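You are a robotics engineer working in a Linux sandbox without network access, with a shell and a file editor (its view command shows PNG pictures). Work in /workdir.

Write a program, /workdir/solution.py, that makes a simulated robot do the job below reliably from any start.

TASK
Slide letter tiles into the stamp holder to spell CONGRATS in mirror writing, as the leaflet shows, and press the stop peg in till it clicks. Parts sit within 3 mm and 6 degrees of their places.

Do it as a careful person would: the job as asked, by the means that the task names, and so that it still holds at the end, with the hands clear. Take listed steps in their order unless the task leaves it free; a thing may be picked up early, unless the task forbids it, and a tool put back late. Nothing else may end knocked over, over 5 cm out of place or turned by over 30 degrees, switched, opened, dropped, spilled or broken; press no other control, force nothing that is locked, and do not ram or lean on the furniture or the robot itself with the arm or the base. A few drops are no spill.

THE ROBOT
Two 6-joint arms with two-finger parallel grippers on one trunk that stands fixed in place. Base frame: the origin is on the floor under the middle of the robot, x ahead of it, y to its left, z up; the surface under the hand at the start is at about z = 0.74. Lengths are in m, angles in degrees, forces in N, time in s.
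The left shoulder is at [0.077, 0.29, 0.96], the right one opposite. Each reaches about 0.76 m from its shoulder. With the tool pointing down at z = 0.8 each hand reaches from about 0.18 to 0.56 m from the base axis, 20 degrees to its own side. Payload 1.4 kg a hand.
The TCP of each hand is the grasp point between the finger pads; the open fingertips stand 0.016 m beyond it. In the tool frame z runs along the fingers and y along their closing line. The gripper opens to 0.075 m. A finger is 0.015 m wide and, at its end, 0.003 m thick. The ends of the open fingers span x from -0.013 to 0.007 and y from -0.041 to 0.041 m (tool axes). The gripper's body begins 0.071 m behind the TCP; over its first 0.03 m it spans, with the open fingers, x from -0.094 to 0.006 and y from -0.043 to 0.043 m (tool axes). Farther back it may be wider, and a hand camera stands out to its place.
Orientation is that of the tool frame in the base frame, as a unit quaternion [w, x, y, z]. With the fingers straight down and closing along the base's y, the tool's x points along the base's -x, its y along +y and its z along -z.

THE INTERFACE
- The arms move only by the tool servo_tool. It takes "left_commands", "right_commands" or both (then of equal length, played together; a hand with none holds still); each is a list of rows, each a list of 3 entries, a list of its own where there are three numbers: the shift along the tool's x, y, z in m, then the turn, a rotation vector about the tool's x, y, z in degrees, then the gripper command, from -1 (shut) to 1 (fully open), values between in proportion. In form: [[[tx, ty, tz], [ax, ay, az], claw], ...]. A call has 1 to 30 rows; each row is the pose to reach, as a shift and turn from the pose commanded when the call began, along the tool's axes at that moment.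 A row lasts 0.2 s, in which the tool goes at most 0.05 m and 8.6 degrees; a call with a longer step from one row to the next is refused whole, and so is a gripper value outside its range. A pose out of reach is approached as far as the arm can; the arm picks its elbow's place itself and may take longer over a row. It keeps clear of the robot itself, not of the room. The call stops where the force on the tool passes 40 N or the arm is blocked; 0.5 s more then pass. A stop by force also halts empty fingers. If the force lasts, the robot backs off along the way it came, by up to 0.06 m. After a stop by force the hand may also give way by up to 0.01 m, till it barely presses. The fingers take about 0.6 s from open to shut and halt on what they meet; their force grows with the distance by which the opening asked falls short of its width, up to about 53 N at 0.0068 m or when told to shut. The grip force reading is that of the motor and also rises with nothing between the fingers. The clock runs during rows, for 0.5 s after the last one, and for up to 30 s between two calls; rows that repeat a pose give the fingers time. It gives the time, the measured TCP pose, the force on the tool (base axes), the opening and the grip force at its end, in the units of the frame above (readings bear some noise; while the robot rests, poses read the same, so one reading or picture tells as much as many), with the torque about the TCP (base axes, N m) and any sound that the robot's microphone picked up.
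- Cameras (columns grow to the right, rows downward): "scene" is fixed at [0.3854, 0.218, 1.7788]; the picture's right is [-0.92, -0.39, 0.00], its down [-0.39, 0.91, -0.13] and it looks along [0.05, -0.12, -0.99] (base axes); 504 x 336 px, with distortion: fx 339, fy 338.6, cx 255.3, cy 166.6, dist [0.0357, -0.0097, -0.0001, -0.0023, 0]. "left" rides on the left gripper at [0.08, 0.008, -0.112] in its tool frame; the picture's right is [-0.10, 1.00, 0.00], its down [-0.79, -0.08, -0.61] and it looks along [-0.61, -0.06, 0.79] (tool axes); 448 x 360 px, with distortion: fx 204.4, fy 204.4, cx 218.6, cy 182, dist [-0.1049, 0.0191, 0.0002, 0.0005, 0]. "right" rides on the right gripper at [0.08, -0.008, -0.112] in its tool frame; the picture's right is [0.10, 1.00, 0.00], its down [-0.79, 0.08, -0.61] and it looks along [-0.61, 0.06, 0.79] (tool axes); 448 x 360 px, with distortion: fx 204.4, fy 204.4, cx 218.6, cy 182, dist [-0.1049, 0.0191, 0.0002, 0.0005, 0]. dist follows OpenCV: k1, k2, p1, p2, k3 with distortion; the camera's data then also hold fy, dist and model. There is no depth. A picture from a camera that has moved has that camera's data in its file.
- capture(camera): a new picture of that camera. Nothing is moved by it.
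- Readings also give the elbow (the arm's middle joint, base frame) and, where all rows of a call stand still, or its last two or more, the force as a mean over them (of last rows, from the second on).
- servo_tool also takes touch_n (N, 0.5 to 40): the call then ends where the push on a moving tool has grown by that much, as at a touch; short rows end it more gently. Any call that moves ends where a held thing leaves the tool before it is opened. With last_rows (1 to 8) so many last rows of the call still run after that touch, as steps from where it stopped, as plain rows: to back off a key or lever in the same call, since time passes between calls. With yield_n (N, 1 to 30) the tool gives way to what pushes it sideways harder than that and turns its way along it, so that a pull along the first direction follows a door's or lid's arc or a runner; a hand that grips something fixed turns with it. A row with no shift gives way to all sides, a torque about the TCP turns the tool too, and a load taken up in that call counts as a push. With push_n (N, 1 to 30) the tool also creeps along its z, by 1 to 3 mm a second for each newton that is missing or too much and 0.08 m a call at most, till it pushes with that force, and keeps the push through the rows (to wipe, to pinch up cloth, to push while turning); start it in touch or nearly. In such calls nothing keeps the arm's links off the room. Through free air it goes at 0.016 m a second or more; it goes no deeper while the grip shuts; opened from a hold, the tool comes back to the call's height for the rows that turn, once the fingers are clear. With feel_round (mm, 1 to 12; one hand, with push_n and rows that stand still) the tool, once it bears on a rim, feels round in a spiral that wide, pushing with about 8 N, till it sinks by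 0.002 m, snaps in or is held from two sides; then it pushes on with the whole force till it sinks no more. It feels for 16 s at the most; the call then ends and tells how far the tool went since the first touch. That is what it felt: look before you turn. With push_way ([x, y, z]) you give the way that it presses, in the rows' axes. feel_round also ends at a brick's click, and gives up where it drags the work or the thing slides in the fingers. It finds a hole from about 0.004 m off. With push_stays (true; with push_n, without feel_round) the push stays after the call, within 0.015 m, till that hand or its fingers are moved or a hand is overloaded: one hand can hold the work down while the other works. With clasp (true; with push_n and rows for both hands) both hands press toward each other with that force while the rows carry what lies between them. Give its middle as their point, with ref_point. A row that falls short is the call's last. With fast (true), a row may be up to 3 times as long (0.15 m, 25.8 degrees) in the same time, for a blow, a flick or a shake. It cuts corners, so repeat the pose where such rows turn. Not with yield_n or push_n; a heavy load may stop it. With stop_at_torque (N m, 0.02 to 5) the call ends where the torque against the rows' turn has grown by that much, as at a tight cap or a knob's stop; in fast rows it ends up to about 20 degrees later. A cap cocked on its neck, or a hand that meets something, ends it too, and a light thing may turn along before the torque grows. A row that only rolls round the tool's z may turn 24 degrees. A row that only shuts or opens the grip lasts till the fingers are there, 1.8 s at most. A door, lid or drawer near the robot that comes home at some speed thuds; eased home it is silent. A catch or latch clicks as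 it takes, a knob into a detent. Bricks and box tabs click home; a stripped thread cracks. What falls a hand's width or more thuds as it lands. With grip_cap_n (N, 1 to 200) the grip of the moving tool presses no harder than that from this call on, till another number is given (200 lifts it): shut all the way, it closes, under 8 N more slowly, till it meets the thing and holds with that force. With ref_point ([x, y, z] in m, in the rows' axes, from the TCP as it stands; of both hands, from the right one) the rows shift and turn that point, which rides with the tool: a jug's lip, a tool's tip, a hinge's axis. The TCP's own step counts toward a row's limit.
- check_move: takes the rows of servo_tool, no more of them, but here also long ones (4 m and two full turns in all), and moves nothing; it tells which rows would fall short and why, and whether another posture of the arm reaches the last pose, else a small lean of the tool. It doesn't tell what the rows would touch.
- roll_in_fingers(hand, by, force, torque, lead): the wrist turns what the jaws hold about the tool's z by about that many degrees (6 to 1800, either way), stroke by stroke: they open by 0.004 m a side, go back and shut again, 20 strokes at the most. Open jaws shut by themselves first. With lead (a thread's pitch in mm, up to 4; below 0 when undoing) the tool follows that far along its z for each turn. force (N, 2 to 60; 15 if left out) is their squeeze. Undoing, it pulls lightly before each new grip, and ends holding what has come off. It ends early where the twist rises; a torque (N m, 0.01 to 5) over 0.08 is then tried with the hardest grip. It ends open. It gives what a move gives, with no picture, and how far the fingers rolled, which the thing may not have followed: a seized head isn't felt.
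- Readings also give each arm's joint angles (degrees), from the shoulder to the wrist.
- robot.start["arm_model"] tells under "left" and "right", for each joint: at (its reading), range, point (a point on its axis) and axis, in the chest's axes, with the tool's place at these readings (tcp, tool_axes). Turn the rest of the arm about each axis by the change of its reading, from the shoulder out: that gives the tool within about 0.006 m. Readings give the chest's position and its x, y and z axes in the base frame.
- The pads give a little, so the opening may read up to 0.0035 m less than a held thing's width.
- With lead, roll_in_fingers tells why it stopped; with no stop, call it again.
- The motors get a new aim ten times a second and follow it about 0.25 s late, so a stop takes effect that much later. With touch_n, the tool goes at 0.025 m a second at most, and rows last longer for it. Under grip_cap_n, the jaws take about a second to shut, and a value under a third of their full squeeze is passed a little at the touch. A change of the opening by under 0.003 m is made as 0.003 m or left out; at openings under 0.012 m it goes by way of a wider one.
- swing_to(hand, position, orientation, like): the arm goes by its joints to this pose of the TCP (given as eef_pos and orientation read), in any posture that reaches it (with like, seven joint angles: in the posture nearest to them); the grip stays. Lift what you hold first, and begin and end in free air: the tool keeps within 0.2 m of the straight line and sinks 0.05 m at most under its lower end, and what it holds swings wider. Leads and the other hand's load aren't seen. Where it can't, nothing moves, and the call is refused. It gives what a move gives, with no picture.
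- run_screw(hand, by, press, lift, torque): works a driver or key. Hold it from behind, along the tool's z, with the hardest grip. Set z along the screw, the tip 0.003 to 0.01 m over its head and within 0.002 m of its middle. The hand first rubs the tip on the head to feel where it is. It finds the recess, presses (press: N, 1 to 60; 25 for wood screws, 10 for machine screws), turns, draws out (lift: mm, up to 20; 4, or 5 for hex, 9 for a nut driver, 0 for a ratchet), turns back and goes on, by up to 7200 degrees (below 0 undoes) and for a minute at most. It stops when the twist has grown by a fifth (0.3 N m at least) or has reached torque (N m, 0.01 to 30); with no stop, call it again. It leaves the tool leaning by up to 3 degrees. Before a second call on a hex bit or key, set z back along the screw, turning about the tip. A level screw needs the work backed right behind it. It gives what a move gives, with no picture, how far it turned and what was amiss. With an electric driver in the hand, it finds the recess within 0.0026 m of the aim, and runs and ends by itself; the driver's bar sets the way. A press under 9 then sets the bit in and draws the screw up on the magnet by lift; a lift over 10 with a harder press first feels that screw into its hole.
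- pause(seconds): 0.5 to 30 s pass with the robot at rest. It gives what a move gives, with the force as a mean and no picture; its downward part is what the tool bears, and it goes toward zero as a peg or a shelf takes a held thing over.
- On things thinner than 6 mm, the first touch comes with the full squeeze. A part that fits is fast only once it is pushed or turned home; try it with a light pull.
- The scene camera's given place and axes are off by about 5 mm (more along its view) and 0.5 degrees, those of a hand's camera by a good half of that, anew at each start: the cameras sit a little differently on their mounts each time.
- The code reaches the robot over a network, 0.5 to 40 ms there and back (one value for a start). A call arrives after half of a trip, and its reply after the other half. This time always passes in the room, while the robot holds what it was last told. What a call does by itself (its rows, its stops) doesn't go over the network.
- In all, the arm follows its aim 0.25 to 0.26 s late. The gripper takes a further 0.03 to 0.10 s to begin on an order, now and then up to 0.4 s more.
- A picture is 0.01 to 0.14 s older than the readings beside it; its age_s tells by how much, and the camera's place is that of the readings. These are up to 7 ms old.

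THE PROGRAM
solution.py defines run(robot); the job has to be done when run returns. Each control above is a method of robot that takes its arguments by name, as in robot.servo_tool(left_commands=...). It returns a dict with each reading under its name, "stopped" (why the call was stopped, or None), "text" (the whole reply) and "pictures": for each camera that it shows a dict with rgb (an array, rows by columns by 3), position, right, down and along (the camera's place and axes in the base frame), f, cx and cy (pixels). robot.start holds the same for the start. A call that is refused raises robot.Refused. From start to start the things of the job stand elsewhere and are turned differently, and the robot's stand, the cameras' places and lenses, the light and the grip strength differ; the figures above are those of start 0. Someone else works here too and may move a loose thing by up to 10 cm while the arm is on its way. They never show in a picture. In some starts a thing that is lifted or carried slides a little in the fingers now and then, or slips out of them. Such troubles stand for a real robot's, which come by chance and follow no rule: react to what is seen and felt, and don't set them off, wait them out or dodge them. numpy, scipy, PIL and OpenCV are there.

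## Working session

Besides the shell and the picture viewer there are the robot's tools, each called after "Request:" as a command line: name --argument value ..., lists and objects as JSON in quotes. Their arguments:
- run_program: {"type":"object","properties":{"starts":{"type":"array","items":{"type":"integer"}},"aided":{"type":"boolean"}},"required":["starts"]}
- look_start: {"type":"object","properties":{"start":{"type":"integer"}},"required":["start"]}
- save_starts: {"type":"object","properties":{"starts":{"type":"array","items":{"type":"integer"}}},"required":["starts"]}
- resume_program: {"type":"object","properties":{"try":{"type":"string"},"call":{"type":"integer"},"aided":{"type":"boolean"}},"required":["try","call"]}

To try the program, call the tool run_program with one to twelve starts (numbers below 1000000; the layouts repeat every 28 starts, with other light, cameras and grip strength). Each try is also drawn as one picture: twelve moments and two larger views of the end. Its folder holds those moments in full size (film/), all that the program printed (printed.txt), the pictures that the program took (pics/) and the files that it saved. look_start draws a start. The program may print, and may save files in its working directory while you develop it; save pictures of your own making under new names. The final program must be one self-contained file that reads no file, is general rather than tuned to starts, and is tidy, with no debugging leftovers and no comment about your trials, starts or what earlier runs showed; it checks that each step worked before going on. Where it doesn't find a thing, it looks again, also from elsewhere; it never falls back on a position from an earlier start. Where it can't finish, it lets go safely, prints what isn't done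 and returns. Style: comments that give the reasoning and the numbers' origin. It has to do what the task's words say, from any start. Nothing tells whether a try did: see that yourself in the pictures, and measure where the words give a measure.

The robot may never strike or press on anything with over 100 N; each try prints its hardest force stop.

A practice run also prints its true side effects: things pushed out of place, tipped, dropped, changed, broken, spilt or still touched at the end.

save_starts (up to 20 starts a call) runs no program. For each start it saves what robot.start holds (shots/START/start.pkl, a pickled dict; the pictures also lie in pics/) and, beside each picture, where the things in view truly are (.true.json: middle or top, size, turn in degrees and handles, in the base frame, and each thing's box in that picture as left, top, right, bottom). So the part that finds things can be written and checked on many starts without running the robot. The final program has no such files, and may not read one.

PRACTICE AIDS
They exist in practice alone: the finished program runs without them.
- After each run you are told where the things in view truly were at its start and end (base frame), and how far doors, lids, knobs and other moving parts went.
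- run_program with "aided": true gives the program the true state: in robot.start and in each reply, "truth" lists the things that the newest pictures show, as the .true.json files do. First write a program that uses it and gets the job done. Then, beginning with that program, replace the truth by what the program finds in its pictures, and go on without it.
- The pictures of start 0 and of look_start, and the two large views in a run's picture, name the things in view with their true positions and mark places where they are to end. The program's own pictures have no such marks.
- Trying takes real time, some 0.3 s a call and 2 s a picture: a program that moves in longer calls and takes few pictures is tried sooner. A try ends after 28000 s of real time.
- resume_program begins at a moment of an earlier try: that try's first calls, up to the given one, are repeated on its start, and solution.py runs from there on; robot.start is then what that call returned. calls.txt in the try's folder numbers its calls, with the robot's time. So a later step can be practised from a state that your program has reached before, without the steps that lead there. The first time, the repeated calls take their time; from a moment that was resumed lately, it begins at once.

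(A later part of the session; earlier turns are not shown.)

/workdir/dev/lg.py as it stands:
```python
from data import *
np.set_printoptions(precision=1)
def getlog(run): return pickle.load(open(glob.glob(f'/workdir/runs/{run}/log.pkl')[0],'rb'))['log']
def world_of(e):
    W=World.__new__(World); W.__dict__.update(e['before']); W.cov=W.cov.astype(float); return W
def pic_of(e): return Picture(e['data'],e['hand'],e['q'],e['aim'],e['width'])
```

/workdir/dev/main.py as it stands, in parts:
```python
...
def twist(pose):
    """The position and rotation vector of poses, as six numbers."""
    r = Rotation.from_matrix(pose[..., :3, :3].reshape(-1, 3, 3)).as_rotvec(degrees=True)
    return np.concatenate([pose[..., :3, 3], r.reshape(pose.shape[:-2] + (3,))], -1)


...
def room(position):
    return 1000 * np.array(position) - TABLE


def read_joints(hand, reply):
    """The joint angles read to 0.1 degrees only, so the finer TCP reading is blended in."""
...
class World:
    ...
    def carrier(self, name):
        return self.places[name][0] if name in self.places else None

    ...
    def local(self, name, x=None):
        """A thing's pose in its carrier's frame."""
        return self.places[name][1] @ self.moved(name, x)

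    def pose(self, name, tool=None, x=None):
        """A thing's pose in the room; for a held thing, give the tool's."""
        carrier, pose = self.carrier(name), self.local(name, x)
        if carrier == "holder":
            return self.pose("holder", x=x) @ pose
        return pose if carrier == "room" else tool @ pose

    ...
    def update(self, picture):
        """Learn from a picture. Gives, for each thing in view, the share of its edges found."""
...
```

View /workdir/dev/m.png

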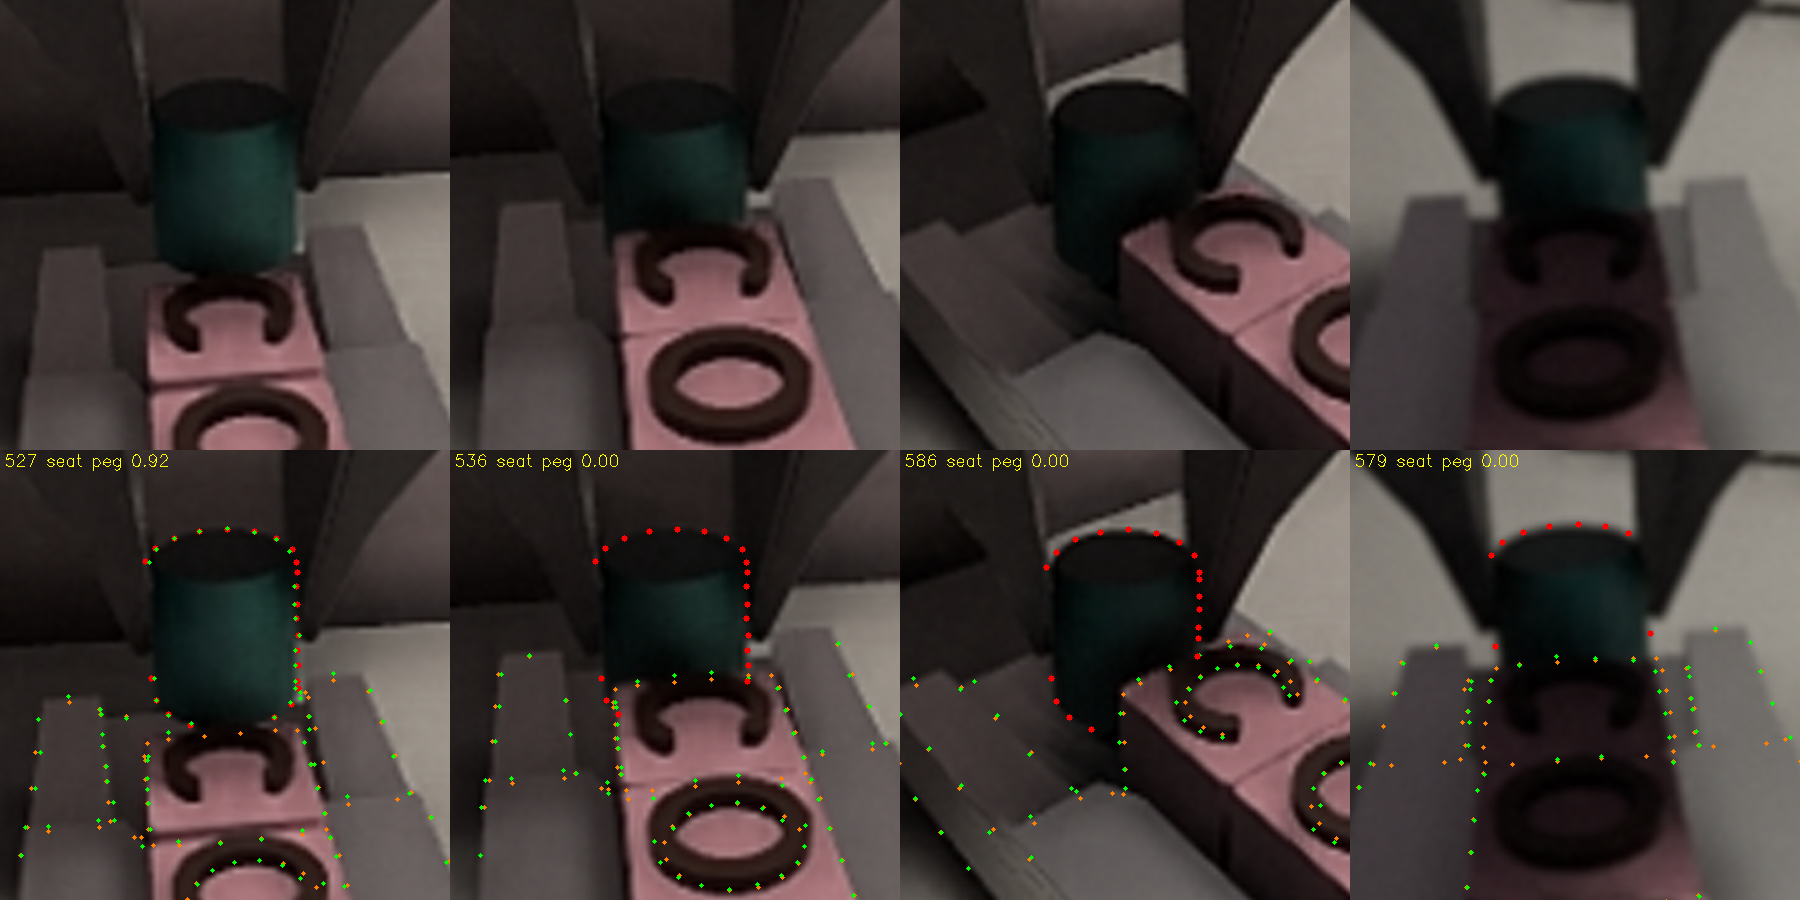

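```bash
cd /workdir/dev && grep -A62 "== take \['peg'\]" ../runs/019_start1/trace.txt | cut -c1-200 | head -64; grep -A30 "== take \['G'\]" ../runs/019_start12/trace.txt | cut -c1-200
```

```text
== take ['peg'] at call 353
 355 clasp r peg w54.1 share 1.00 h -1.00 est [235.9  32.5   6.    0.    0.  137.2] true [235.9  33. ] z6 yaw-76 tilt0 F [-0.3  0.5  0.5] strain [-0.1 -0.1  0.1  0.3  0.3  0.7]
 358 clasp r peg w54.1 share 1.00 h -1.00 est [235.9  32.5   6.    0.    0.  137.2] true [235.9  33. ] z6 yaw-76 tilt0 F [ 0.7 -0.2  1.1] strain [ 0.3  1.   0.5 -0.9  0.9  0.1]
 361 take r peg w21.1 share 0.92 h -1.00 inhand [-9.9 -0.2 32.6] true [233.7  33.6] z33 yaw-76 tilt0 F [-0.3  0.4 -1.6] strain [-0.2 -1.3 -0.8  1.1 -0.7  0. ]
== seat ['peg'] at call 361
 363 seat r peg w21.1 share 0.91 h 1.00 est [ 87.9  -2.4  40.1  -1.7   0.8 178.9] true [87.1 -1.9] z41 yaw-50 tilt1 F [-0.1  0.1  1.6] strain [ 0.   1.2  0.7 -0.8  0.7 -0.7]
 365 seat r peg w21.1 share 0.83 h 0.97 est [ 87.5  -0.5  18.9  -1.1   0.5 179.9] true [87.  -0.5] z20 yaw-49 tilt2 F [ 0.3 -0.2  1.9] strain [ 0.2  1.4  0.6 -0.8  0.9 -0.6]
 367 seat r peg w21.1 share 0.87 h 1.00 est [ 88.7   0.3  11.3  -1.8   0.1 179.8] true [87.7  0.2] z12 yaw-49 tilt2 F [0.9 1.5 3.5] strain [-0.   1.2  1.1 -1.5  0.5  0.7]
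 380 lock r peg w21.1 share 0.88 h 1.00 est [  89.2    0.1    8.6    4.9   -1.4 -178.9] true [87.   0.9] z10 yaw-48 tilt2 F [2.1 1.6 2.9] strain [ 0.1  0.4  0.4 -0.8 -0.3  0.1]
 383 let_go r peg w38.1 share 1.00 h 0.98 est [87.2  0.   5.8  0.   0.  -0. ] true [87.   0.9] z10 yaw-48 tilt2 F [-0.5 -0.2 -2.6] strain [ 0.  -1.9 -0.5  0.5  0.5 -0.1]
!! trouble the peg did not click
== recover [] at call 383
 387 recover r  w38.1  F [ 0.6 -0.4  0.4] strain [-0.1 -0.1  0.3 -0.2 -0.1  0. ]
== take ['peg'] at call 387
 389 clasp r peg w38.1 share 1.00 h 0.87 est [87.4  0.1  8.4  0.   0.  -0. ] true [87.   0.9] z10 yaw-48 tilt2 F [ 1.7  0.6 -0.6] strain [-0.2 -0.8  0.5 -0.7 -0.4  0.7]
 391 clasp r peg w38.1 share 1.00 h 0.85 est [87.5  0.2  9.   0.   0.  -0. ] true [87.   0.9] z10 yaw-48 tilt2 F [-0.3  0.3  1.8] strain [-0.4  1.   1.  -1.1 -0.9  0.7]
 394 take r peg w22.1 share 0.96 h 0.85 inhand [-0.5 -0.4 33. ] true [84.2 -0.6] z38 yaw-48 tilt7 F [-0.6 -0.5 -1.5] strain [ 0.2 -1.4 -0.7  0.7  0.3 -0.5]
== seat ['peg'] at call 394
 396 seat r peg w21.9 share 0.96 h 0.94 est [ 89.2   2.   39.8  -0.2  -0.4 179.4] true [89.   3.1] z40 yaw-34 tilt6 F [0.1 1.  1.8] strain [ 0.3  0.8  0.8 -0.9 -0.2 -0.3]
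 398 seat r peg w21.9 share 0.96 h 0.89 est [ 87.6   2.5  18.1  -0.6  -0.7 179.8] true [87.6  3.1] z18 yaw-33 tilt5 F [ 1.2 -0.6  1.7] strain [ 0.4  0.9  0.9 -0.9 -0.9 -0.7]
 400 seat r peg w21.9 share 0.96 h 0.97 est [  86.8    1.1   17.9   -0.1    0.7 -179.8] true [86.9  2.3] z18 yaw-33 tilt5 F [ 0.3 -0.5  0.1] strain [ 0.6  0.9  0.9 -0.9 -0.7 -0.5]
 403 seat r peg w21.8 share 1.00 h 0.91 est [  87.8   -0.7   16.5   -0.5    0.8 -179.6] true [87.7  0.2] z17 yaw-33 tilt5 F [0.6 0.7 0.8] strain [ 0.4  0.9  0.5 -0.5 -0.7 -1.1]
 405 seat r peg w21.8 share 1.00 h 0.85 est [  86.8   -1.4   12.    -0.6    0.3 -179.6] true [87.  -0.5] z13 yaw-33 tilt4 F [-3.3 -1.3  2.1] strain [-0.5  1.4 -0.9 -1.3 -0.8  0.8]
 418 lock r peg w21.3 share 1.00 h 0.91 est [  87.5   -0.2    6.6    0.6    0.7 -179.7] true [87.7  0.2] z8 yaw-34 tilt2 F [-0.3  0.8  4. ] strain [ 0.1  0.7  0.4 -0.4 -0.2 -0. ]
 421 let_go r peg w38.2 share 1.00 h 0.98 est [87.1 -0.1  6.5  0.   0.  -0. ] true [87.   0.9] z8 yaw-34 tilt2 F [-0.2  1.3 -2.7] strain [-0.1 -1.2 -1.2  0.9  0.2 -0. ]
!! trouble the peg did not click
== recover [] at call 421
 425 recover r  w38.2  F [-0.7 -0.1 -0.3] strain [ 0.  -0.1 -0.  -0.  -0.   0. ]
== take ['peg'] at call 425
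 427 clasp r peg w38.2 share 1.00 h 0.94 est [87.1 -0.1  6.4  0.   0.   0. ] true [87.   0.9] z8 yaw-34 tilt2 F [2.4 0.6 0.2] strain [ 0.1 -0.7  0.4 -0.8 -0.5 -0.7]
 429 clasp r peg w38.2 share 1.00 h 0.93 est [87.2 -0.1  6.8  0.   0.   0. ] true [87.   0.9] z8 yaw-34 tilt2 F [-0.1 -0.7  2.2] strain [ 0.3  0.9  0.8 -1.  -0.9 -0.9]
 432 take r peg w22.3 share 1.00 h 0.46 inhand [ 0.6  0.9 33. ] true [86.9  2.3] z22 yaw-33 tilt6 F [  0.8   1.1 -10.8] strain [-0.2 -3.1 -1.8  3.1  0.6  0.5]
== seat ['peg'] at call 432
 434 seat r peg w22.3 share 0.90 h 0.43 est [  86.    -3.8   32.5    0.3   -1.2 -179.3] true [87.1  1.1] z33 yaw-45 tilt6 F [-0.3  1.3 -0.1] strain [-0.4  0.1  0.3  0.7  0.7  0.5]
!! trouble holder is not where it should be
== recover [] at call 434
 437 recover r peg w22.1 share 0.89 h 0.44 est [  84.5   -4.    53.9    2.3   -1.1 -179.3] true [84.9  1.7] z55 yaw-45 tilt6 F [-0.8 -0.1 -0.8] strain [ 0.  -0.1 -0.1 -0.1 -0.1  0. ]
== survey [] at call 437
   wall 20.4 [70.7 70.7  0. ] 615.055532682595 second 6.6 holder [54.9 62.6 73.3] missing set()
== draw_holder [] at call 475
  call 476 servo_tool ['heard: thud']
 477 clasp r holder w74.6 share 0.97 h 0.97 est [-0.  0.  0.  0.  0.  0.] true [0. 0.] z0 yaw0 tilt0 F [-0.7  0.   0.6] strain [-0.2  1.3  0.5 -1.1  0.7 -0.9]
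 480 clasp r holder w74.6 share 0.97 h 0.97 est [0. 0. 0. 0. 0. 0.] true [0. 0.] z0 yaw0 tilt0 F [ 1.2 -0.2  2.1] strain [-0.2  1.5  0.7 -0.7  0.7  0.6]
 482 clasp r holder w74.6 share 0.93 h 0.93 est [0. 0. 0. 0. 0. 0.] true [0. 0.] z0 yaw0 tilt0 F [-0.3  0.6  2. ] strain [-0.3  1.5  0.6 -0.6  0.9  0.6]
 498 draw_holder r  w75.0  F [ 0.1  0.7 -1.4] strain [ 0.1 -2.  -1.2  1.  -0.7  0.2]
!! trouble holder is not where it should be
== recover [] at call 498
 501 recover r peg w75.0 share 0.00 h 0.89 est [ -87.1   -0.1   50.3  -11.8   -2.1 -177.8] true [  -8.6 -103.6] z0 yaw137 tilt180 F [-0.3 -0.5  0.2] strain [-0.  -0.  -0.1  0.   0.1 -0. ]
== survey [] at call 501
   wall 20.7 [70.7 70.7  0. ] 615.055532682595 second 6.8 holder [55.4 66.4 77.6] missing set()
== draw_holder [] at call 539
 541 clasp r holder w75.0 share 0.92 h 0.92 est [ 0.  0.  0.  0.  0. -0.] true [0. 0.] z0 yaw0 tilt0 F [0.1 0.1 1.5] strain [-0.2  0.9  0.5 -0.9  0.5 -0.7]
 544 clasp r holder w75.0 share 0.94 h 0.94 est [0. 0. 0. 0. 0. 0.] true [0. 0.] z0 yaw0 tilt0 F [ 1.  -0.6  1.7] strain [ 0.4  1.4  0.5 -0.6  1.   0.7]
 564 draw_holder r  w75.0  F [-0.3  0.3 -2.3] strain [-0.3 -1.5 -1.4  1.1  0.3 -0.1]
== seat ['peg'] at call 564
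 566 seat r peg w75.0 share 0.00 h 0.96 est [ 89.3  -0.2  40.3  -0.6   1.  179.8] true [ -6.2 -59.9] z0 yaw137 tilt180 F [0.  0.1 1.3] strain [ 0.3  1.   0.7 -1.1  0.5  0.1]
!! trouble peg is not where it should be
== recover [] at call 566
 569 recover r peg w75.0 share 0.00 h 0.93 est [ 88.4  -0.1  50.9  -0.2   0.9 179.8] true [ -6.2 -59.9] z0 yaw137 tilt180 F [-0.3 -0.4  0.5] strain [-0.1 -0.1 -0.   0.  -0.1 -0.1]
== seat ['peg'] at call 569
 571 seat r peg w75.0 share 0.00 h 0.93 est [ 88.3  -0.3  39.1  -0.3   0.9 179.7] true [ -6.2 -59.9] z0 yaw137 tilt180 F [0.6 0.1 2. ] strain [ 0.2  0.9  0.6 -0.7  0.5  0.1]
!! trouble peg is not where it should be
== recover [] at call 571
 574 recover r peg w75.0 share 0.00 h 0.95 est [ 87.5  -0.   50.6  -0.    0.9 179.7] true [ -6.2 -59.9] z0 yaw137 tilt180 F [ 0.4  1.3 -0.6] strain [-0.1 -0.1 -0.  -0.  -0.1  0. ]
== take ['G'] at call 251
 255 clasp r G w53.9 share 1.00 h 1.00 est [ -85.3  169.7    0.    -0.    -0.  -108.2] true [-86.  168.1] z0 yaw-108 tilt0 F [-2.9 -1.7  0.6] strain [ 0.1  0.6 -1.3 -0.9 -0.2 -0.2]
 258 clasp r G w53.9 share 0.90 h 1.00 est [ -85.2  169.8    0.    -0.    -0.  -108.2] true [-86.  168.1] z0 yaw-108 tilt0 F [-3.4 -1.   1.8] strain [-0.3  1.4 -1.  -1.1 -0.8 -0.5]
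 261 take r G w20.8 share 0.97 h 1.00 inhand [11.3  0.3 22.4] true [-89.6 168. ] z30 yaw-108 tilt0 F [-0.3 -0.7 -2.3] strain [ 0.3 -1.6 -1.2  1.1  0.7  0.3]
== seat ['G'] at call 261
 263 seat r G w20.8 share 1.00 h 0.78 est [102.7   3.7  41.    0.6  -0.2  -0.8] true [102.3   3.3] z40 yaw-1 tilt2 F [ 1.2  1.  -1.6] strain [ 0.  -0.6 -0.   0.7 -1.2 -1.1]
 265 seat r G w20.8 share 1.00 h 0.78 est [106.3   1.9  20.    0.2  -0.2  -0. ] true [105.2   0.3] z18 yaw0 tilt2 F [1.3 0.3 1.5] strain [ 0.1  0.9  0.4 -0.6 -1.3 -0.9]
 267 seat r G w20.8 share 1.00 h 0.75 est [104.4   0.8  20.5  -0.5   0.2  -0.1] true [104.1  -1.4] z19 yaw0 tilt1 F [ 2.5  0.7 -0.9] strain [ 0.5 -1.8  0.3 -0.6 -1.   0.9]
 269 seat r G w20.8 share 1.00 h 0.93 est [103.7  -0.4  22.5  -0.6   0.5   0.1] true [103.6  -2.2] z21 yaw0 tilt1 F [-0.3 -0.7 -2.5] strain [ 0.3 -1.5 -1.5  1.3 -1.   0.9]
 271 seat r G w20.8 share 1.00 h 0.76 est [103.5  -1.   20.5  -0.9   0.1  -0.2] true [103.   -3.1] z19 yaw0 tilt1 F [-1.4 -3.6 10.8] strain [ 0.4  2.3 -0.1 -1.9  1.5  0.5]
 273 seat r G w20.8 share 0.97 h 0.80 est [102.3   0.3  20.7  -0.6   0.3  -0.2] true [102.2  -2.5] z19 yaw0 tilt2 F [ 0.1 -0.7 -2.5] strain [ 0.4 -1.8 -1.1  1.6  1.  -0.8]
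 275 seat r G w20.8 share 0.95 h 0.85 est [101.2  -0.7  20.9  -1.4   0.5  -0.5] true [101.1  -4.2] z19 yaw-1 tilt1 F [ 1.  -3.8 10.1] strain [ 0.6  2.3  0.9 -1.5  1.6  0.4]
 277 seat r G w20.8 share 0.97 h 0.96 est [101.9   1.3  22.3  -0.3   0.1  -0.4] true [102.2  -2.5] z20 yaw0 tilt2 F [ 0.2  0.2 -2.1] strain [ 0.5 -1.5 -0.9  1.   0.9 -0.5]
 280 seat r G w20.8 share 0.97 h 0.84 est [103.3   0.1  23.6  -0.3  -0.1   0.3] true [103.   -3.1] z21 yaw0 tilt3 F [ 1.4 -0.2 -2.2] strain [ 0.7 -1.4 -0.6  0.4  0.9  1.1]
 282 seat r G w20.8 share 0.97 h 0.93 est [101.9  -1.5  21.3  -0.6   0.2   0. ] true [102.   -4.8] z19 yaw0 tilt2 F [-0.7 -2.8  9.5] strain [ 0.3  2.2  1.4 -2.4  1.3  0.8]
!! trouble G did not go into its seat
== recover [] at call 282
 285 recover r G w20.8 share 0.97 h 0.81 est [101.3  -1.4  63.    0.    0.6   0.1] true [101.4  -5.6] z60 yaw0 tilt2 F [0.1 0.4 0.1] strain [-0.   0.  -0.  -0.1 -0.1 -0.1]
== seat ['G'] at call 285
 287 seat r G w20.8 share 0.97 h 0.91 est [107.6  -0.4  46.1  -0.2  -0.5   0.1] true [107.   -4.3] z43 yaw0 tilt2 F [-1.4  0.2 -0.1] strain [-0.2  0.3 -0.2 -0.9 -0.1 -0.1]
 289 seat r G w20.8 share 0.97 h 0.93 est [106.7   0.2  21.7  -0.2  -0.5  -0.1] true [106.1  -3.8] z19 yaw0 tilt2 F [ 0.5 -0.1  1.9] strain [ 0.3  0.9  0.6 -1.   0.8  0.7]
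 291 seat r G w20.8 share 0.95 h 0.93 est [105.   -0.2  21.6  -0.2  -0.2  -0.2] true [104.7  -4.1] z19 yaw-1 tilt2 F [ 1.7 -0.6  4.4] strain [ 0.2  1.   0.5 -0.9  0.7  0.4]
 293 seat r G w20.8 share 0.97 h 0.82 est [103.1  -2.6  21.2  -1.1   0.2   0. ] true [103.1  -6.7] z19 yaw0 tilt1 F [-1.4 -2.   9.7] strain [ 0.1  2.3  1.1 -2.2  1.5 -0.7]
 295 seat r G w20.8 share 0.97 h 0.94 est [102.4   0.3  23.5  -0.4   0.5  -0.3] true [102.5  -3.9] z20 yaw-1 tilt2 F [ 0.  -0.7 -1.6] strain [ 0.4 -1.1 -1.4  1.3  1.   0.7]
 297 seat r G w20.8 share 0.95 h 0.85 est [102.7  -2.4  21.4  -1.1   0.7   0.2] true [103.1  -6.7] z19 yaw0 tilt1 F [ 0.  -3.   9.8] strain [ 0.3  2.6  0.7 -1.5  1.4 -0.4]
 299 seat r G w20.8 share 0.92 h 0.93 est [103.6   0.2  22.2  -0.4   0.2  -0.1] true [103.9  -3.6] z19 yaw0 tilt2 F [-0.3  0.8 -2.8] strain [ 0.1 -1.3 -1.2  1.1  1.   1. ]
 301 seat r G w20.8 share 0.95 h 0.94 est [102.   -2.   21.6  -0.9   0.5  -0. ] true [101.8  -7. ] z19 yaw-1 tilt2 F [ 0.7 -2.7 11. ] strain [ 0.3  2.5  1.  -1.9  1.4  0.5]
!! trouble G did not go into its seat
== recover [] at call 301
 304 recover r G w20.8 share 1.00 h 0.81 est [101.   -3.   63.4  -1.5   0.7   0.1] true [100.9  -6.5] z60 yaw0 tilt2 F [ 0.  -0.3  0. ] strain [-0.1  0.  -0.  -0.1 -0.1 -0. ]
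== seat ['G'] at call 304
```

```bash
cd /workdir/dev && cat > t21.py <<'EOF'
from lg import *
run,a,b=sys.argv[1],int(sys.argv[2]),int(sys.argv[3])
for e in getlog(run):
    if a<=e['n']<=b and e['kind']!='snap':
        h='left' if any('left' in k for k in e['kw']) or e['kw'].get('hand')=='left' else 'right'
        r=e['reply']; q=read_joints(h,r)
        print(e['n'],e['kind'][:5],h[0],r['time'],room(r[h+'_eef_pos']),'q',q,'F',np.array(r[h+'_contact_force']),'T',r[h+'_wrist_torque'],'w',r[h+'_grip_width'],r.get('heard',''),r['stopped'] or '')
EOF
python t21.py 019_start1 365 380; echo; python t21.py 019_start1 404 418; echo;  python t21.py 019_start9 410 424; grep -A12 "== seat \['peg'\]" ../runs/019_start9/trace.txt | cut -c1-200
```

```text
366 servo r 575.6 [ 314.3 -136.7   44.6] q [34.4 45.8 92.7 59.3  0.6 -9.8] F [0.9 1.5 3.5] T [0.01, 0.06, 0.01] w 0.0211  
368 servo r 577.1 [ 313.7 -135.8   43.5] q [34.6 46.  92.7 59.1  0.4 -9.9] F [0.6 0.5 6.7] T [-0.03, 0.0, 0.0] w 0.0211  
369 servo r 578.5 [ 313.7 -135.4   42.8] q [34.6 46.1 92.7 58.9  0.3 -9.8] F [1.  0.1 8.6] T [-0.03, -0.02, -0.02] w 0.0211  
370 servo r 579.8 [ 313.6 -135.1   41.7] q [34.6 46.2 92.7 58.7  0.3 -9.8] F [ 2.9  0.  11. ] T [0.01, -0.05, 0.02] w 0.0211  
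371 servo r 581.2 [ 313.9 -134.8   40.5] q [34.6 46.3 92.8 58.5  0.2 -9.9] F [ 4.4 -0.2 13.8] T [0.02, -0.08, 0.03] w 0.0211  
372 servo r 582.5 [ 313.9 -134.8   39.8] q [34.6 46.4 92.8 58.4  0.2 -9.9] F [ 1.5  0.1 18.2] T [0.12, -0.21, -0.03] w 0.0211  
373 servo r 583.9 [ 313.8 -134.8   39.6] q [34.6 46.5 92.7 58.4  0.2 -9.9] F [ 3.6  0.4 20.1] T [0.23, -0.21, -0.03] w 0.0211  
374 servo r 585.2 [ 313.8 -134.7   39.3] q [ 34.6  46.7  92.5  58.6   0.2 -10. ] F [ 2.8  0.  23.4] T [0.32, -0.3, -0.03] w 0.0211  
375 servo r 586.6 [ 313.8 -134.8   38.9] q [ 34.6  46.9  92.3  58.8   0.2 -10.1] F [ 2.9  0.1 24.5] T [0.45, -0.33, 0.03] w 0.0211  
376 servo r 587.9 [ 313.3 -135.1   38.5] q [ 34.6  47.2  92.1  59.1   0.1 -10.4] F [ 3.3 -0.5 26.2] T [0.61, -0.45, 0.0] w 0.0211  
377 servo r 589.3 [ 312.2 -135.9   38.2] q [ 34.6  47.6  91.8  59.7  -0.  -10.7] F [ 3.5  1.4 28.5] T [0.46, -0.43, 0.04] w 0.0211  
378 servo r 590.6 [ 311.7 -136.3   36.5] q [ 34.6  48.3  91.2  60.1  -0.1 -11.1] F [ 5.   0.9 31.2] T [0.41, -0.33, -0.04] w 0.0211  
379 servo r 592.0 [ 314.4 -136.    42.3] q [ 34.5  47.6  90.7  60.9   0.2 -11.2] F [2.1 1.6 2.9] T [0.08, -0.07, 0.06] w 0.0211  

404 servo r 616.2 [ 315.6 -134.7   44. ] q [ 33.   31.6 111.8  37.7  -3.  -12.1] F [-3.3 -1.3  2.1] T [-0.05, -0.04, 0.01] w 0.0218  
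406 servo r 617.8 [ 314.9 -134.1   42.4] q [ 33.1  31.9 111.9  37.6  -3.  -12.1] F [0.5 0.1 6. ] T [-0.02, 0.02, -0.03] w 0.0218  
407 servo r 619.1 [ 314.6 -134.1   41.2] q [ 33.2  32.  112.1  37.2  -3.  -12.1] F [1.  0.6 8.6] T [0.0, 0.06, -0.04] w 0.0218  
408 servo r 620.5 [ 314.5 -134.1   40.1] q [ 33.2  32.1 112.2  37.   -3.  -12.1] F [ 1.6 -0.2 12.5] T [-0.05, -0.02, -0.01] w 0.0216  
409 servo r 621.8 [ 313.9 -134.    39.5] q [ 33.3  32.2 112.2  36.9  -3.  -12.1] F [ 0.5  0.6 16.4] T [0.02, -0.05, 0.01] w 0.0216  
410 servo r 623.2 [ 313.8 -134.1   39.1] q [ 33.3  32.2 112.3  36.8  -3.  -12.1] F [ 2.   0.5 17.2] T [0.02, -0.08, -0.05] w 0.0214  
411 servo r 624.5 [ 313.6 -134.1   38.4] q [ 33.3  32.4 112.3  36.8  -3.  -12.1] F [ 0.8 -0.2 22.3] T [0.05, -0.19, -0.03] w 0.0214  
412 servo r 625.9 [ 313.4 -134.2   37.9] q [ 33.3  32.5 112.3  36.8  -3.  -12.1] F [ 0.7 -0.8 24.9] T [0.04, -0.28, -0.07] w 0.0214  
413 servo r 627.2 [ 312.4 -134.9   37.1] q [ 33.3  32.6 112.4  36.8  -3.  -12.1] F [ 1.6 -0.7 26.8] T [0.1, -0.31, -0.05] w 0.0214  
414 servo r 628.6 [ 310.8 -136.    35.5] q [ 33.3  32.8 112.6  36.7  -3.  -12.1] F [ 2.5  1.4 29.9] T [0.12, -0.42, -0.08] w 0.0213  
415 servo r 629.9 [ 309.9 -136.9   33.4] q [ 33.3  33.3 112.6  36.7  -2.9 -12.1] F [ 2.2  0.3 32.4] T [0.17, -0.52, -0.09] w 0.0213  
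416 servo r 631.3 [ 309.7 -136.8   32.6] q [ 33.3  33.4 112.6  36.6  -2.9 -12.1] F [ 1.8  0.  35. ] T [0.15, -0.53, -0.13] w 0.0213  
417 servo r 632.6 [ 314.5 -134.8   38.9] q [ 33.2  32.4 112.1  37.   -2.7 -12.1] F [-0.3  0.8  4. ] T [0.04, -0.17, -0.03] w 0.0213  

411 servo r 595.7 [371.6 -82.4  50.7] q [35.7 44.6 87.  49.4  0.7 -3.9] F [-0.3  0.4  1.2] T [-0.04, 0.08, 0.03] w 0.0205  
413 servo r 596.8 [371.6 -82.7  49.4] q [35.6 44.8 87.  49.3  0.7 -3.7] F [-0.4  0.   1.8] T [-0.02, 0.02, 0.02] w 0.0205  
414 servo r 597.7 [373.  -84.3  49. ] q [35.6 44.8 87.1 49.2  0.7 -6.2] F [1.2 0.3 0.6] T [-0.03, 0.06, -0.03] w 0.0205  
416 servo r 599.1 [371.6 -83.4  45.9] q [35.7 43.7 89.7 46.2  1.2 -3.7] F [3.3 2.8 1.1] T [0.01, 0.04, 0.03] w 0.0205  
418 servo r 600.6 [370.4 -83.6  43.9] q [35.8 43.8 90.  45.9  1.1 -3.7] F [0.7 1.3 6.1] T [-0.01, -0.05, 0.0] w 0.0205  
419 servo r 601.9 [370.4 -84.   42.3] q [35.8 43.9 90.3 45.5  1.1 -3.7] F [ 0.6  0.6 10.2] T [0.02, 0.0, -0.03] w 0.0205  
420 servo r 603.2 [370.3 -83.6  40.9] q [35.8 44.  90.4 45.2  1.1 -3.7] F [ 0.3 -1.2 13.1] T [0.03, -0.06, 0.05] w 0.0205  
421 servo r 604.5 [370.5 -84.2  37.3] q [35.7 44.5 90.5 44.7  1.1 -3.8] F [ 1.3  1.8 16.8] T [-0.04, 0.04, -0.03] w 0.0205 snap 
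422 servo r 605.8 [371.4 -84.   38.8] q [35.6 44.3 90.3 44.9  1.1 -3.7] F [-1.9 -1.4 -0.7] T [-0.06, 0.03, 0.01] w 0.0205  
424 servo r 607.1 [371.5 -84.   38.8] q [35.6 44.3 90.3 44.9  1.1 -3.7] F [-2.  -1.5  0.4] T [0.02, -0.01, -0.02] w 0.0384  
== seat ['peg'] at call 408
 410 seat r peg w20.5 share 0.95 h 0.97 est [  86.5   -1.9   41.     0.1   -0.  -179.2] true [85.9 -1.8] z41 yaw-139 tilt1 F [0.8 0.9 1.5] strain [-0.1  1.4  0.8 -0.7  0.   0.6]
 412 seat r peg w20.5 share 1.00 h 1.00 est [  86.8   -2.2   18.3    1.2   -0.3 -179.6] true [86.6 -2.4] z18 yaw-139 tilt1 F [-0.3  0.4  1.2] strain [-0.4  1.3  0.7 -0.8 -0.   0.7]
 415 seat r peg w20.5 share 0.95 h 0.97 est [  87.1    0.2   16.4    2.3   -0.3 -177.6] true [86.5  0.4] z16 yaw-137 tilt1 F [1.2 0.3 0.6] strain [-0.6  1.1  0.7 -0.6 -0.  -0.9]
 417 seat r peg w20.5 share 0.95 h 1.00 est [  88.    -0.2   12.9    1.1    0.3 -179.8] true [87.2 -0.3] z13 yaw-139 tilt2 F [3.3 2.8 1.1] strain [-0.  -1.3  1.  -1.5  0.4  0.6]
  call 421 servo_tool ['heard: snap']
 423 lock r peg w20.5 share 0.95 h 0.94 est [  87.9    0.     6.     1.5    0.2 -180. ] true [87.2 -0.3] z6 yaw-139 tilt2 F [-1.9 -1.4 -0.7] strain [ 0.1 -0.1  0.  -0.2  0.  -0.1]
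 426 let_go r peg w38.4 share 1.00 h 0.89 est [87.2 -0.1  4.5  0.   0.  -0. ] true [87.2 -0.3] z6 yaw-139 tilt2 F [-0.4 -0.4 -2. ] strain [-0.3 -1.8 -1.   0.9  0.  -0.1]
end {}
cpu 36 calls 428
```

```bash
cd /workdir/dev && python show.py 019_start12 261 265 269 293; grep -B2 -A12 "== seat \['R'\]" ../runs/019_start12/trace.txt | cut -c1-200; cat t18.py
```

```text
 208 clasp r R w53.9 share 0.88 h -1.00 est [  13.4  285.2    0.    -0.    -0.  -144.4] true [ 11.8 285. ] z0 yaw-144 tilt0 F [-1.  -0.8  1.2] strain [ 0.4  1.2 -0.4 -1.   1.   0.9]
 211 take r R w20.8 share 1.00 h -1.00 inhand [11.4  0.1 21.8] true [ 11.8 285. ] z29 yaw-144 tilt0 F [-1.3  0.7 -2.5] strain [-0.2 -1.5 -1.1  1.1 -0.7 -0.6]
== seat ['R'] at call 211
 214 seat r R w20.8 share 1.00 h 0.88 est [103.7   6.8  42.2   1.   -0.2  -1. ] true [103.9   5.8] z41 yaw-1 tilt1 F [-1.4 -0.3 -1.2] strain [ 0.3 -0.2 -0.2  0.3 -1.  -0.6]
 216 seat r R w20.8 share 0.91 h 0.94 est [104.8   4.2  21.1   0.5  -0.1  -0.2] true [104.5   3.1] z20 yaw0 tilt1 F [ 0.2 -0.6  0.7] strain [ 0.4  0.9  0.7 -1.1 -1.4 -0.7]
 221 seat r R w20.8 share 0.92 h 0.97 est [102.5  -0.2  23.9  -0.2   0.9   0.2] true [102.7  -1.7] z23 yaw0 tilt1 F [ 2.7  2.1 -2. ] strain [-0.4 -1.2  0.4  1.  -1.  -0.8]
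 223 seat r R w20.8 share 1.00 h 0.91 est [103.2  -0.1  19.2  -0.1   0.1  -0.3] true [103.2  -0.8] z18 yaw0 tilt1 F [-2.4 -5.3  9.6] strain [ 0.2  2.3 -0.6 -1.7  0.9  0.2]
 225 seat r R w20.8 share 1.00 h 0.99 est [102.6   0.5  22.2   0.2   0.1  -0.2] true [102.7  -1.7] z21 yaw0 tilt1 F [-0.6  0.  -1.5] strain [-0.1 -1.5 -0.8  0.9 -0.7 -1. ]
 227 seat r R w20.8 share 1.00 h 0.95 est [104.4   1.   15.5   0.3  -0.2  -0.1] true [104.1  -1.4] z14 yaw0 tilt1 F [ 0.7 -2.   6.1] strain [ 0.1  1.4  1.  -1.9 -0.9 -0.8]
 230 let_go r R w37.8 share 1.00 h 0.94 est [104.5  -0.6  14.    0.    0.    0. ] true [104.1  -1.4] z14 yaw0 tilt0 F [-1.2 -0.3 -2.6] strain [-0.2 -1.2 -1.   0.7  0.8  0.4]
== slide ['R'] at call 230
 234 slide l R w53.6 share 0.96 h 0.82 est [104.5  -1.3  14.    0.    0.   -0.1] true [104.1  -1.4] z14 yaw0 tilt0 F [-1.8  1.9  1. ] strain [-0.2  0.4 -0.7  0.7  1.  -0.7]
 251 slide l R w53.6 share 0.59 h 0.95 est [-25.8   0.   14.    0.    0.   -0.4] true [-14.4  -0.4] z14 yaw-2 tilt0 F [ 1.3 -1.7 -2.1] strain [ 0.2 -1.6 -1.   0.4  0.7  0.6]
== take ['G'] at call 251
 255 clasp r G w53.9 share 1.00 h 1.00 est [ -85.3  169.7    0.    -0.    -0.  -108.2] true [-86.  168.1] z0 yaw-108 tilt0 F [-2.9 -1.7  0.6] strain [ 0.1  0.6 -1.3 -0.9 -0.2 -0.2]
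from t13 import *
runs=['018_start%d'%s for s in (1,2,9,12,16,22)]
R={}
for r,e in cases(runs):
    W=world_of(e); n=e['name']
    if n not in W.places: continue
    P=pic_of(e); sh=W.update(P); poses=W.in_camera(P,W.x)
    if n not in poses: continue
    E=inv(W.pose('holder'))@W.pose(n,W.tool(P.hand,P.q,P.aim)); h,t=e['T']['holder'],e['T'][n]; tr=apply(turn(Z,-h[1]),(t[0]-h[0]*(1,1,0))[None])[0]
    d=apply(E,np.array([[0,0,12.]]))[0]-tr
    k=(e['where'],W.carrier(n) if W.carrier(n) not in SIDE else 'hand'); v=[*d,100*sh.get(n,-1),10*P.tint(W.lens(P.hand),n,poses[n]),100*sh.get('holder',1)]
    if r[-1]!='9' or e['n']<150: R.setdefault(k,[]).append(v)
    if v[3]<65: print(r,e['n'],k,np.array(v))
for k,v in R.items():
    v=np.array(v); print(k,len(v),'mean',v.mean(0)[:3],'sd',v.std(0)[:3],'share',np.percentile(v[:,3],[0,10,50]),'tint',np.percentile(v[:,4],[0,10,50]),'holder',np.percentile(v[:,5],[0,10,50]))
```

View /workdir/dev/m.png

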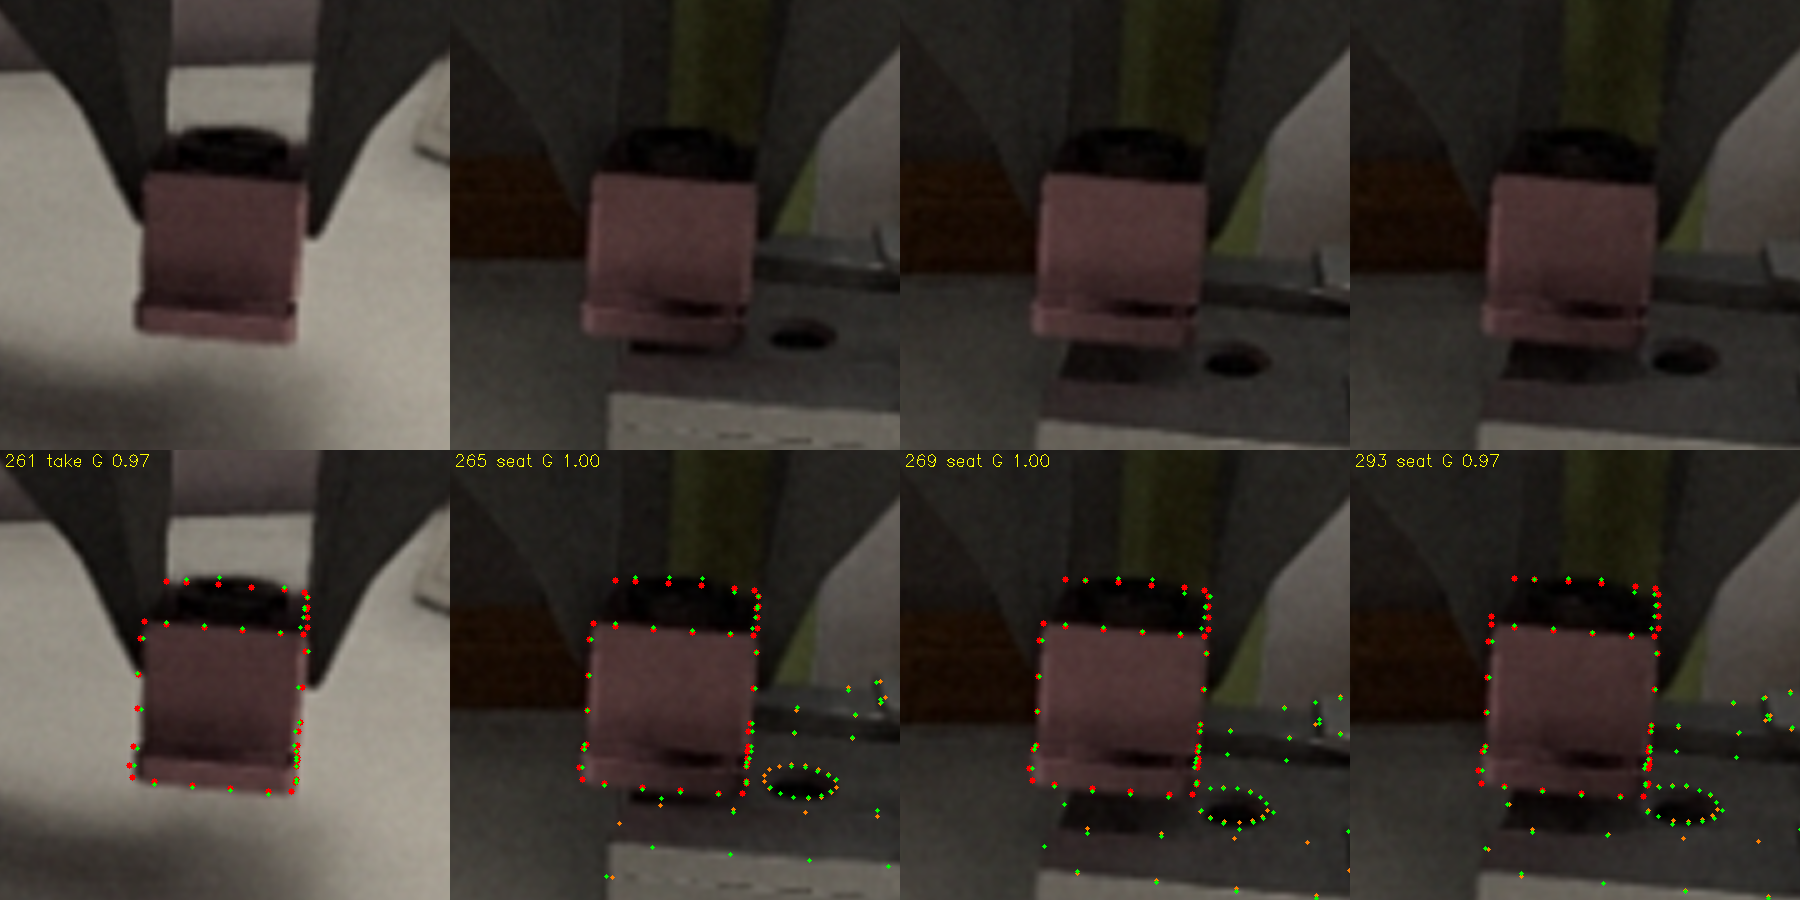

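```bash
cd /workdir/dev && python t21.py 019_start12 234 251; python - <<'EOF'
from lg import *
for e in getlog('019_start12'):
    if e['kind']=='snap' and (255<e['n']<305 or 205<e['n']<230):
        W=world_of(e); W.update(pic_of(e)); n=e['name']
        if n and W.carrier(n)=='right': print(e['n'],twist(W.local(n)),twist(W.pose('holder'))[[0,1,5]],W.x[W.slot['right','swell']][:2]*10,W.x[W.slot['right','mount']],W.x[W.slot['right','rest']])
EOF
python show.py 019_start12 129 251 019_start22 437 019_start7 161
```

```text
235 servo l 372.9 [207.1 -63.5  68.3] q [-50.7  40.5 100.5  42.5  28.  -82.9] F [-1.5  1.8  0.2] T [0.01, -0.05, -0.06] w 0.0  
236 servo l 374.2 [207.  -66.4  54.9] q [-50.8  42.9 100.1  40.8  28.4 -83.6] F [-3.6  3.1  1.8] T [0.05, -0.06, -0.03] w 0.0  
237 servo l 375.1 [204.7 -67.2  54.2] q [-50.9  43.4  99.9  40.8  29.2 -83. ] F [-2.6  3.   2. ] T [0.1, -0.05, 0.04] w 0.0  
238 servo l 376.4 [204.  -66.3  42.1] q [-50.9  44.9 100.6  38.7  29.2 -83.7] F [1.  0.7 4.4] T [0.08, -0.14, -0.04] w 0.0  
239 servo l 378.0 [224.8 -55.2  44. ] q [-47.5  45.7  98.6  41.4  29.1 -79.5] F [-3.9  2.7  3.2] T [0.01, -0.01, 0.05] w 0.0  
240 servo l 379.3 [243.9 -44.2  45. ] q [-44.3  47.2  95.7  44.9  29.1 -75.8] F [-3.9  2.3  3.6] T [0.0, -0.04, 0.03] w 0.0  
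241 servo l 380.8 [260.8 -33.   45.9] q [-41.4  48.4  93.2  47.9  28.7 -72.5] F [-4.3  2.2  3. ] T [-0.01, -0.05, 0.03] w 0.0  
242 servo l 382.3 [276.7 -22.3  46.8] q [-38.8  49.6  90.7  50.5  28.6 -69.4] F [-3.6  1.3  3.4] T [-0.01, 0.0, 0.04] w 0.0  
243 servo l 383.9 [292.7 -12.7  47.6] q [-36.3  51.5  87.1  54.   28.3 -66.5] F [-4.4  2.   3.3] T [0.0, -0.04, 0.04] w 0.0  
244 servo l 385.4 [309.1  -2.2  48.6] q [-33.8  53.2  83.7  57.   27.9 -63.9] F [-5.2  1.9  4.2] T [-0.04, -0.03, 0.07] w 0.0  
245 servo l 386.9 [324.4   7.6  48.8] q [-31.6  54.9  80.2  59.9  27.3 -61.4] F [-5.5  1.4  3.5] T [0.0, -0.02, 0.04] w 0.0  
246 servo l 388.0 [329.6  10.2  49. ] q [-31.   55.3  79.2  60.4  27.  -60.8] F [-5.   1.4  3.7] T [0.04, 0.02, 0.02] w 0.0  
247 servo l 389.1 [329.4  10.4  48.9] q [-30.9  55.3  79.3  60.4  27.  -61. ] F [-0.6 -1.7  5.5] T [0.05, -0.07, -0.11] w 0.0  
248 servo l 390.4 [324.2   6.2  49.1] q [-31.9  53.9  81.6  58.3  26.9 -62.5] F [ 5.1 -0.4  2.7] T [-0.03, 0.0, -0.01] w 0.0  
249 servo l 391.9 [325.2   8.3  85.5] q [-31.5  49.7  80.4  63.8  27.1 -62.3] F [-0.6 -0.6 -1.9] T [0.06, -0.09, 0.03] w 0.0  
250 servo l 393.3 [325.5   8.3  86.7] q [-31.4  49.7  80.1  64.1  27.1 -62.1] F [ 1.3 -1.7 -2.1] T [0.02, -0.06, -0.01] w 0.0536  
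211 [  11.4    0.1   21.8 -104.3 -104.2   37.5] [ 337.8   16.  -147.1] [ 0.1 -1.3] [-1.2  1.  -1.1 -0.1 -0.1 -0.1] [ 0.  -0.  -0.  -0.1 -0.   0. ]
214 [  11.6    0.1   21.6 -104.5 -104.1   37.3] [ 337.8   16.1 -147.2] [ 0.2 -1.3] [-1.2  1.  -1.1 -0.1 -0.1 -0.1] [ 0. -0.  0.  0.  0. -0.]
216 [  11.7    0.1   21.3 -104.8 -104.2   37. ] [ 337.8   16.1 -147.2] [ 0.2 -1.3] [-1.1  1.  -1.1 -0.1 -0.1 -0.1] [-0. -0.  0.  0.  0.  0.]
221 [  11.8    0.1   21.  -104.9 -104.2   36.8] [ 337.8   16.2 -147.2] [ 0.3 -1.3] [-1.   1.  -1.  -0.1 -0.1 -0.1] [-0.  -0.   0.   0.1  0.   0. ]
223 [  12.     0.1   20.8 -105.  -104.1   36.9] [ 337.7   16.4 -147.2] [-0.1 -1.3] [-1.   1.  -1.1 -0.1 -0.1 -0.1] [-0.1 -0.   0.  -0.   0.1  0. ]
225 [  12.1    0.1   20.7 -104.8 -103.9   37.1] [ 337.8   16.4 -147.2] [-0.2 -1.3] [-1.   1.  -1.1 -0.1 -0.1 -0.1] [-0.  -0.   0.1  0.1  0.   0. ]
227 [  12.     0.1   20.4 -104.8 -103.8   37.1] [ 337.8   16.6 -147.2] [-0.7 -1.3] [-1.   1.  -1.1 -0.1 -0.1 -0.1] [-0.  -0.1 -0.   0.   0.  -0. ]
261 [  11.3    0.3   22.4 -104.6 -104.2   37.3] [ 337.5   16.4 -146.9] [-0.5 -1.3] [-1.   1.  -1.2 -0.1 -0.1 -0.1] [ 0.   0.  -0.  -0.1 -0.   0. ]
263 [  11.4    0.2   22.1 -105.1 -104.4   36.8] [ 337.5   16.4 -146.9] [-0.4 -1.3] [-1.   1.  -1.1 -0.1 -0.1 -0.1] [ 0.1  0.   0.   0.  -0.1 -0.1]
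265 [  11.4    0.2   21.7 -105.3 -104.7   36.4] [ 337.5   16.4 -146.9] [-0.5 -1.3] [-0.9  1.  -1.1 -0.1 -0.1 -0.1] [ 0.1  0.   0.  -0.  -0.  -0.1]
267 [  11.5    0.2   21.5 -105.6 -104.9   36.1] [ 337.5   16.4 -147. ] [-1.  -1.3] [-0.9  1.  -1.1 -0.1 -0.2 -0.1] [ 0.   0.   0.  -0.  -0.  -0.1]
269 [  11.5    0.2   21.4 -105.7 -105.    36. ] [ 337.5   16.4 -147. ] [-0.8 -1.3] [-0.9  1.  -1.1 -0.1 -0.1 -0.1] [ 0.   0.   0.   0.  -0.  -0.1]
271 [  11.7    0.1   21.1 -105.7 -105.    35.9] [ 337.5   16.5 -147.1] [-1.3 -1.3] [-0.9  1.  -1.1 -0.1 -0.1 -0.1] [ 0.  -0.   0.   0.  -0.  -0.1]
273 [  11.7    0.1   20.9 -105.9 -105.1   35.7] [ 337.6   16.5 -147.1] [-1.8 -1.4] [-0.9  1.  -1.1 -0.1 -0.1 -0.1] [ 0.   0.   0.1  0.  -0.  -0.1]
275 [  11.8    0.1   20.6 -106.1 -105.3   35.4] [ 337.6   16.5 -147.2] [-2.2 -1.4] [-0.9  1.  -1.  -0.1 -0.1 -0.1] [ 0. -0.  0.  0. -0. -0.]
277 [  11.8    0.1   20.5 -106.2 -105.4   35.3] [ 337.6   16.5 -147.2] [-2.  -1.3] [-0.9  1.  -1.1 -0.1 -0.1 -0.1] [0. 0. 0. 0. 0. 0.]
280 [  11.9    0.1   20.4 -106.2 -105.4   35.3] [ 337.6   16.5 -147.3] [-2.  -1.3] [-0.9  1.  -1.  -0.1 -0.1 -0.1] [ 0.   0.   0.   0.1 -0.   0. ]
282 [  12.     0.1   20.3 -106.1 -105.2   35.5] [ 337.7   16.5 -147.3] [-2.  -1.3] [-0.9  1.  -1.  -0.1 -0.1 -0. ] [ 0. -0.  0.  0. -0. -0.]
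285 [  12.3    0.1   20.2 -105.7 -104.7   36. ] [ 337.7   16.5 -147.3] [-1.5 -1.3] [-0.9  1.  -1.  -0.1 -0.1 -0. ] [ 0.  -0.   0.   0.1 -0.1 -0. ]
287 [  12.2    0.1   20.2 -106.  -105.    35.7] [ 337.7   16.4 -147.3] [-1.4 -1.3] [-0.9  1.  -1.  -0.1 -0.1 -0. ] [ 0.  0. -0.  0.  0.  0.]
289 [  12.1    0.1   20.2 -106.1 -105.    35.6] [ 337.7   16.4 -147.4] [-1.3 -1.3] [-0.9  1.  -1.  -0.1 -0.1 -0. ] [ 0.   0.  -0.   0.1 -0.   0. ]
291 [  12.1    0.1   20.2 -106.1 -105.1   35.5] [ 337.6   16.4 -147.4] [-1.1 -1.3] [-0.9  1.  -1.  -0.1 -0.1 -0. ] [ 0.   0.  -0.   0.1  0.   0. ]
293 [  12.1    0.1   20.1 -106.2 -105.1   35.4] [ 337.7   16.3 -147.4] [-1.3 -1.3] [-0.9  1.  -1.  -0.1 -0.1 -0. ] [ 0. -0. -0.  0. -0.  0.]
295 [  12.1    0.1   20.  -106.3 -105.2   35.3] [ 337.6   16.4 -147.4] [-1.5 -1.3] [-0.9  1.  -1.  -0.1 -0.1 -0. ] [-0.  -0.   0.   0.1  0.   0. ]
297 [  12.1    0.1   20.  -106.4 -105.3   35.2] [ 337.7   16.4 -147.5] [-1.4 -1.3] [-0.9  1.  -1.  -0.1 -0.1 -0. ] [ 0. -0.  0.  0. -0. -0.]
299 [  12.1    0.1   20.  -106.3 -105.3   35.2] [ 337.7   16.3 -147.5] [-1.4 -1.3] [-0.9  1.  -1.  -0.1 -0.1 -0. ] [ 0.   0.   0.   0.1 -0.   0. ]
301 [  12.1    0.1   20.  -106.4 -105.3   35.1] [ 337.7   16.3 -147.5] [-1.4 -1.3] [-1.   1.  -1.  -0.1 -0.1 -0. ] [ 0.  -0.   0.   0.1 -0.   0. ]
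304 [  11.7    0.1   20.4 -106.7 -105.6   34.7] [ 337.8   16.2 -147.5] [-0.6 -1.2] [-1.   1.  -1.  -0.1 -0.1 -0. ] [ 0.  -0.  -0.   0.1 -0.   0. ]
```

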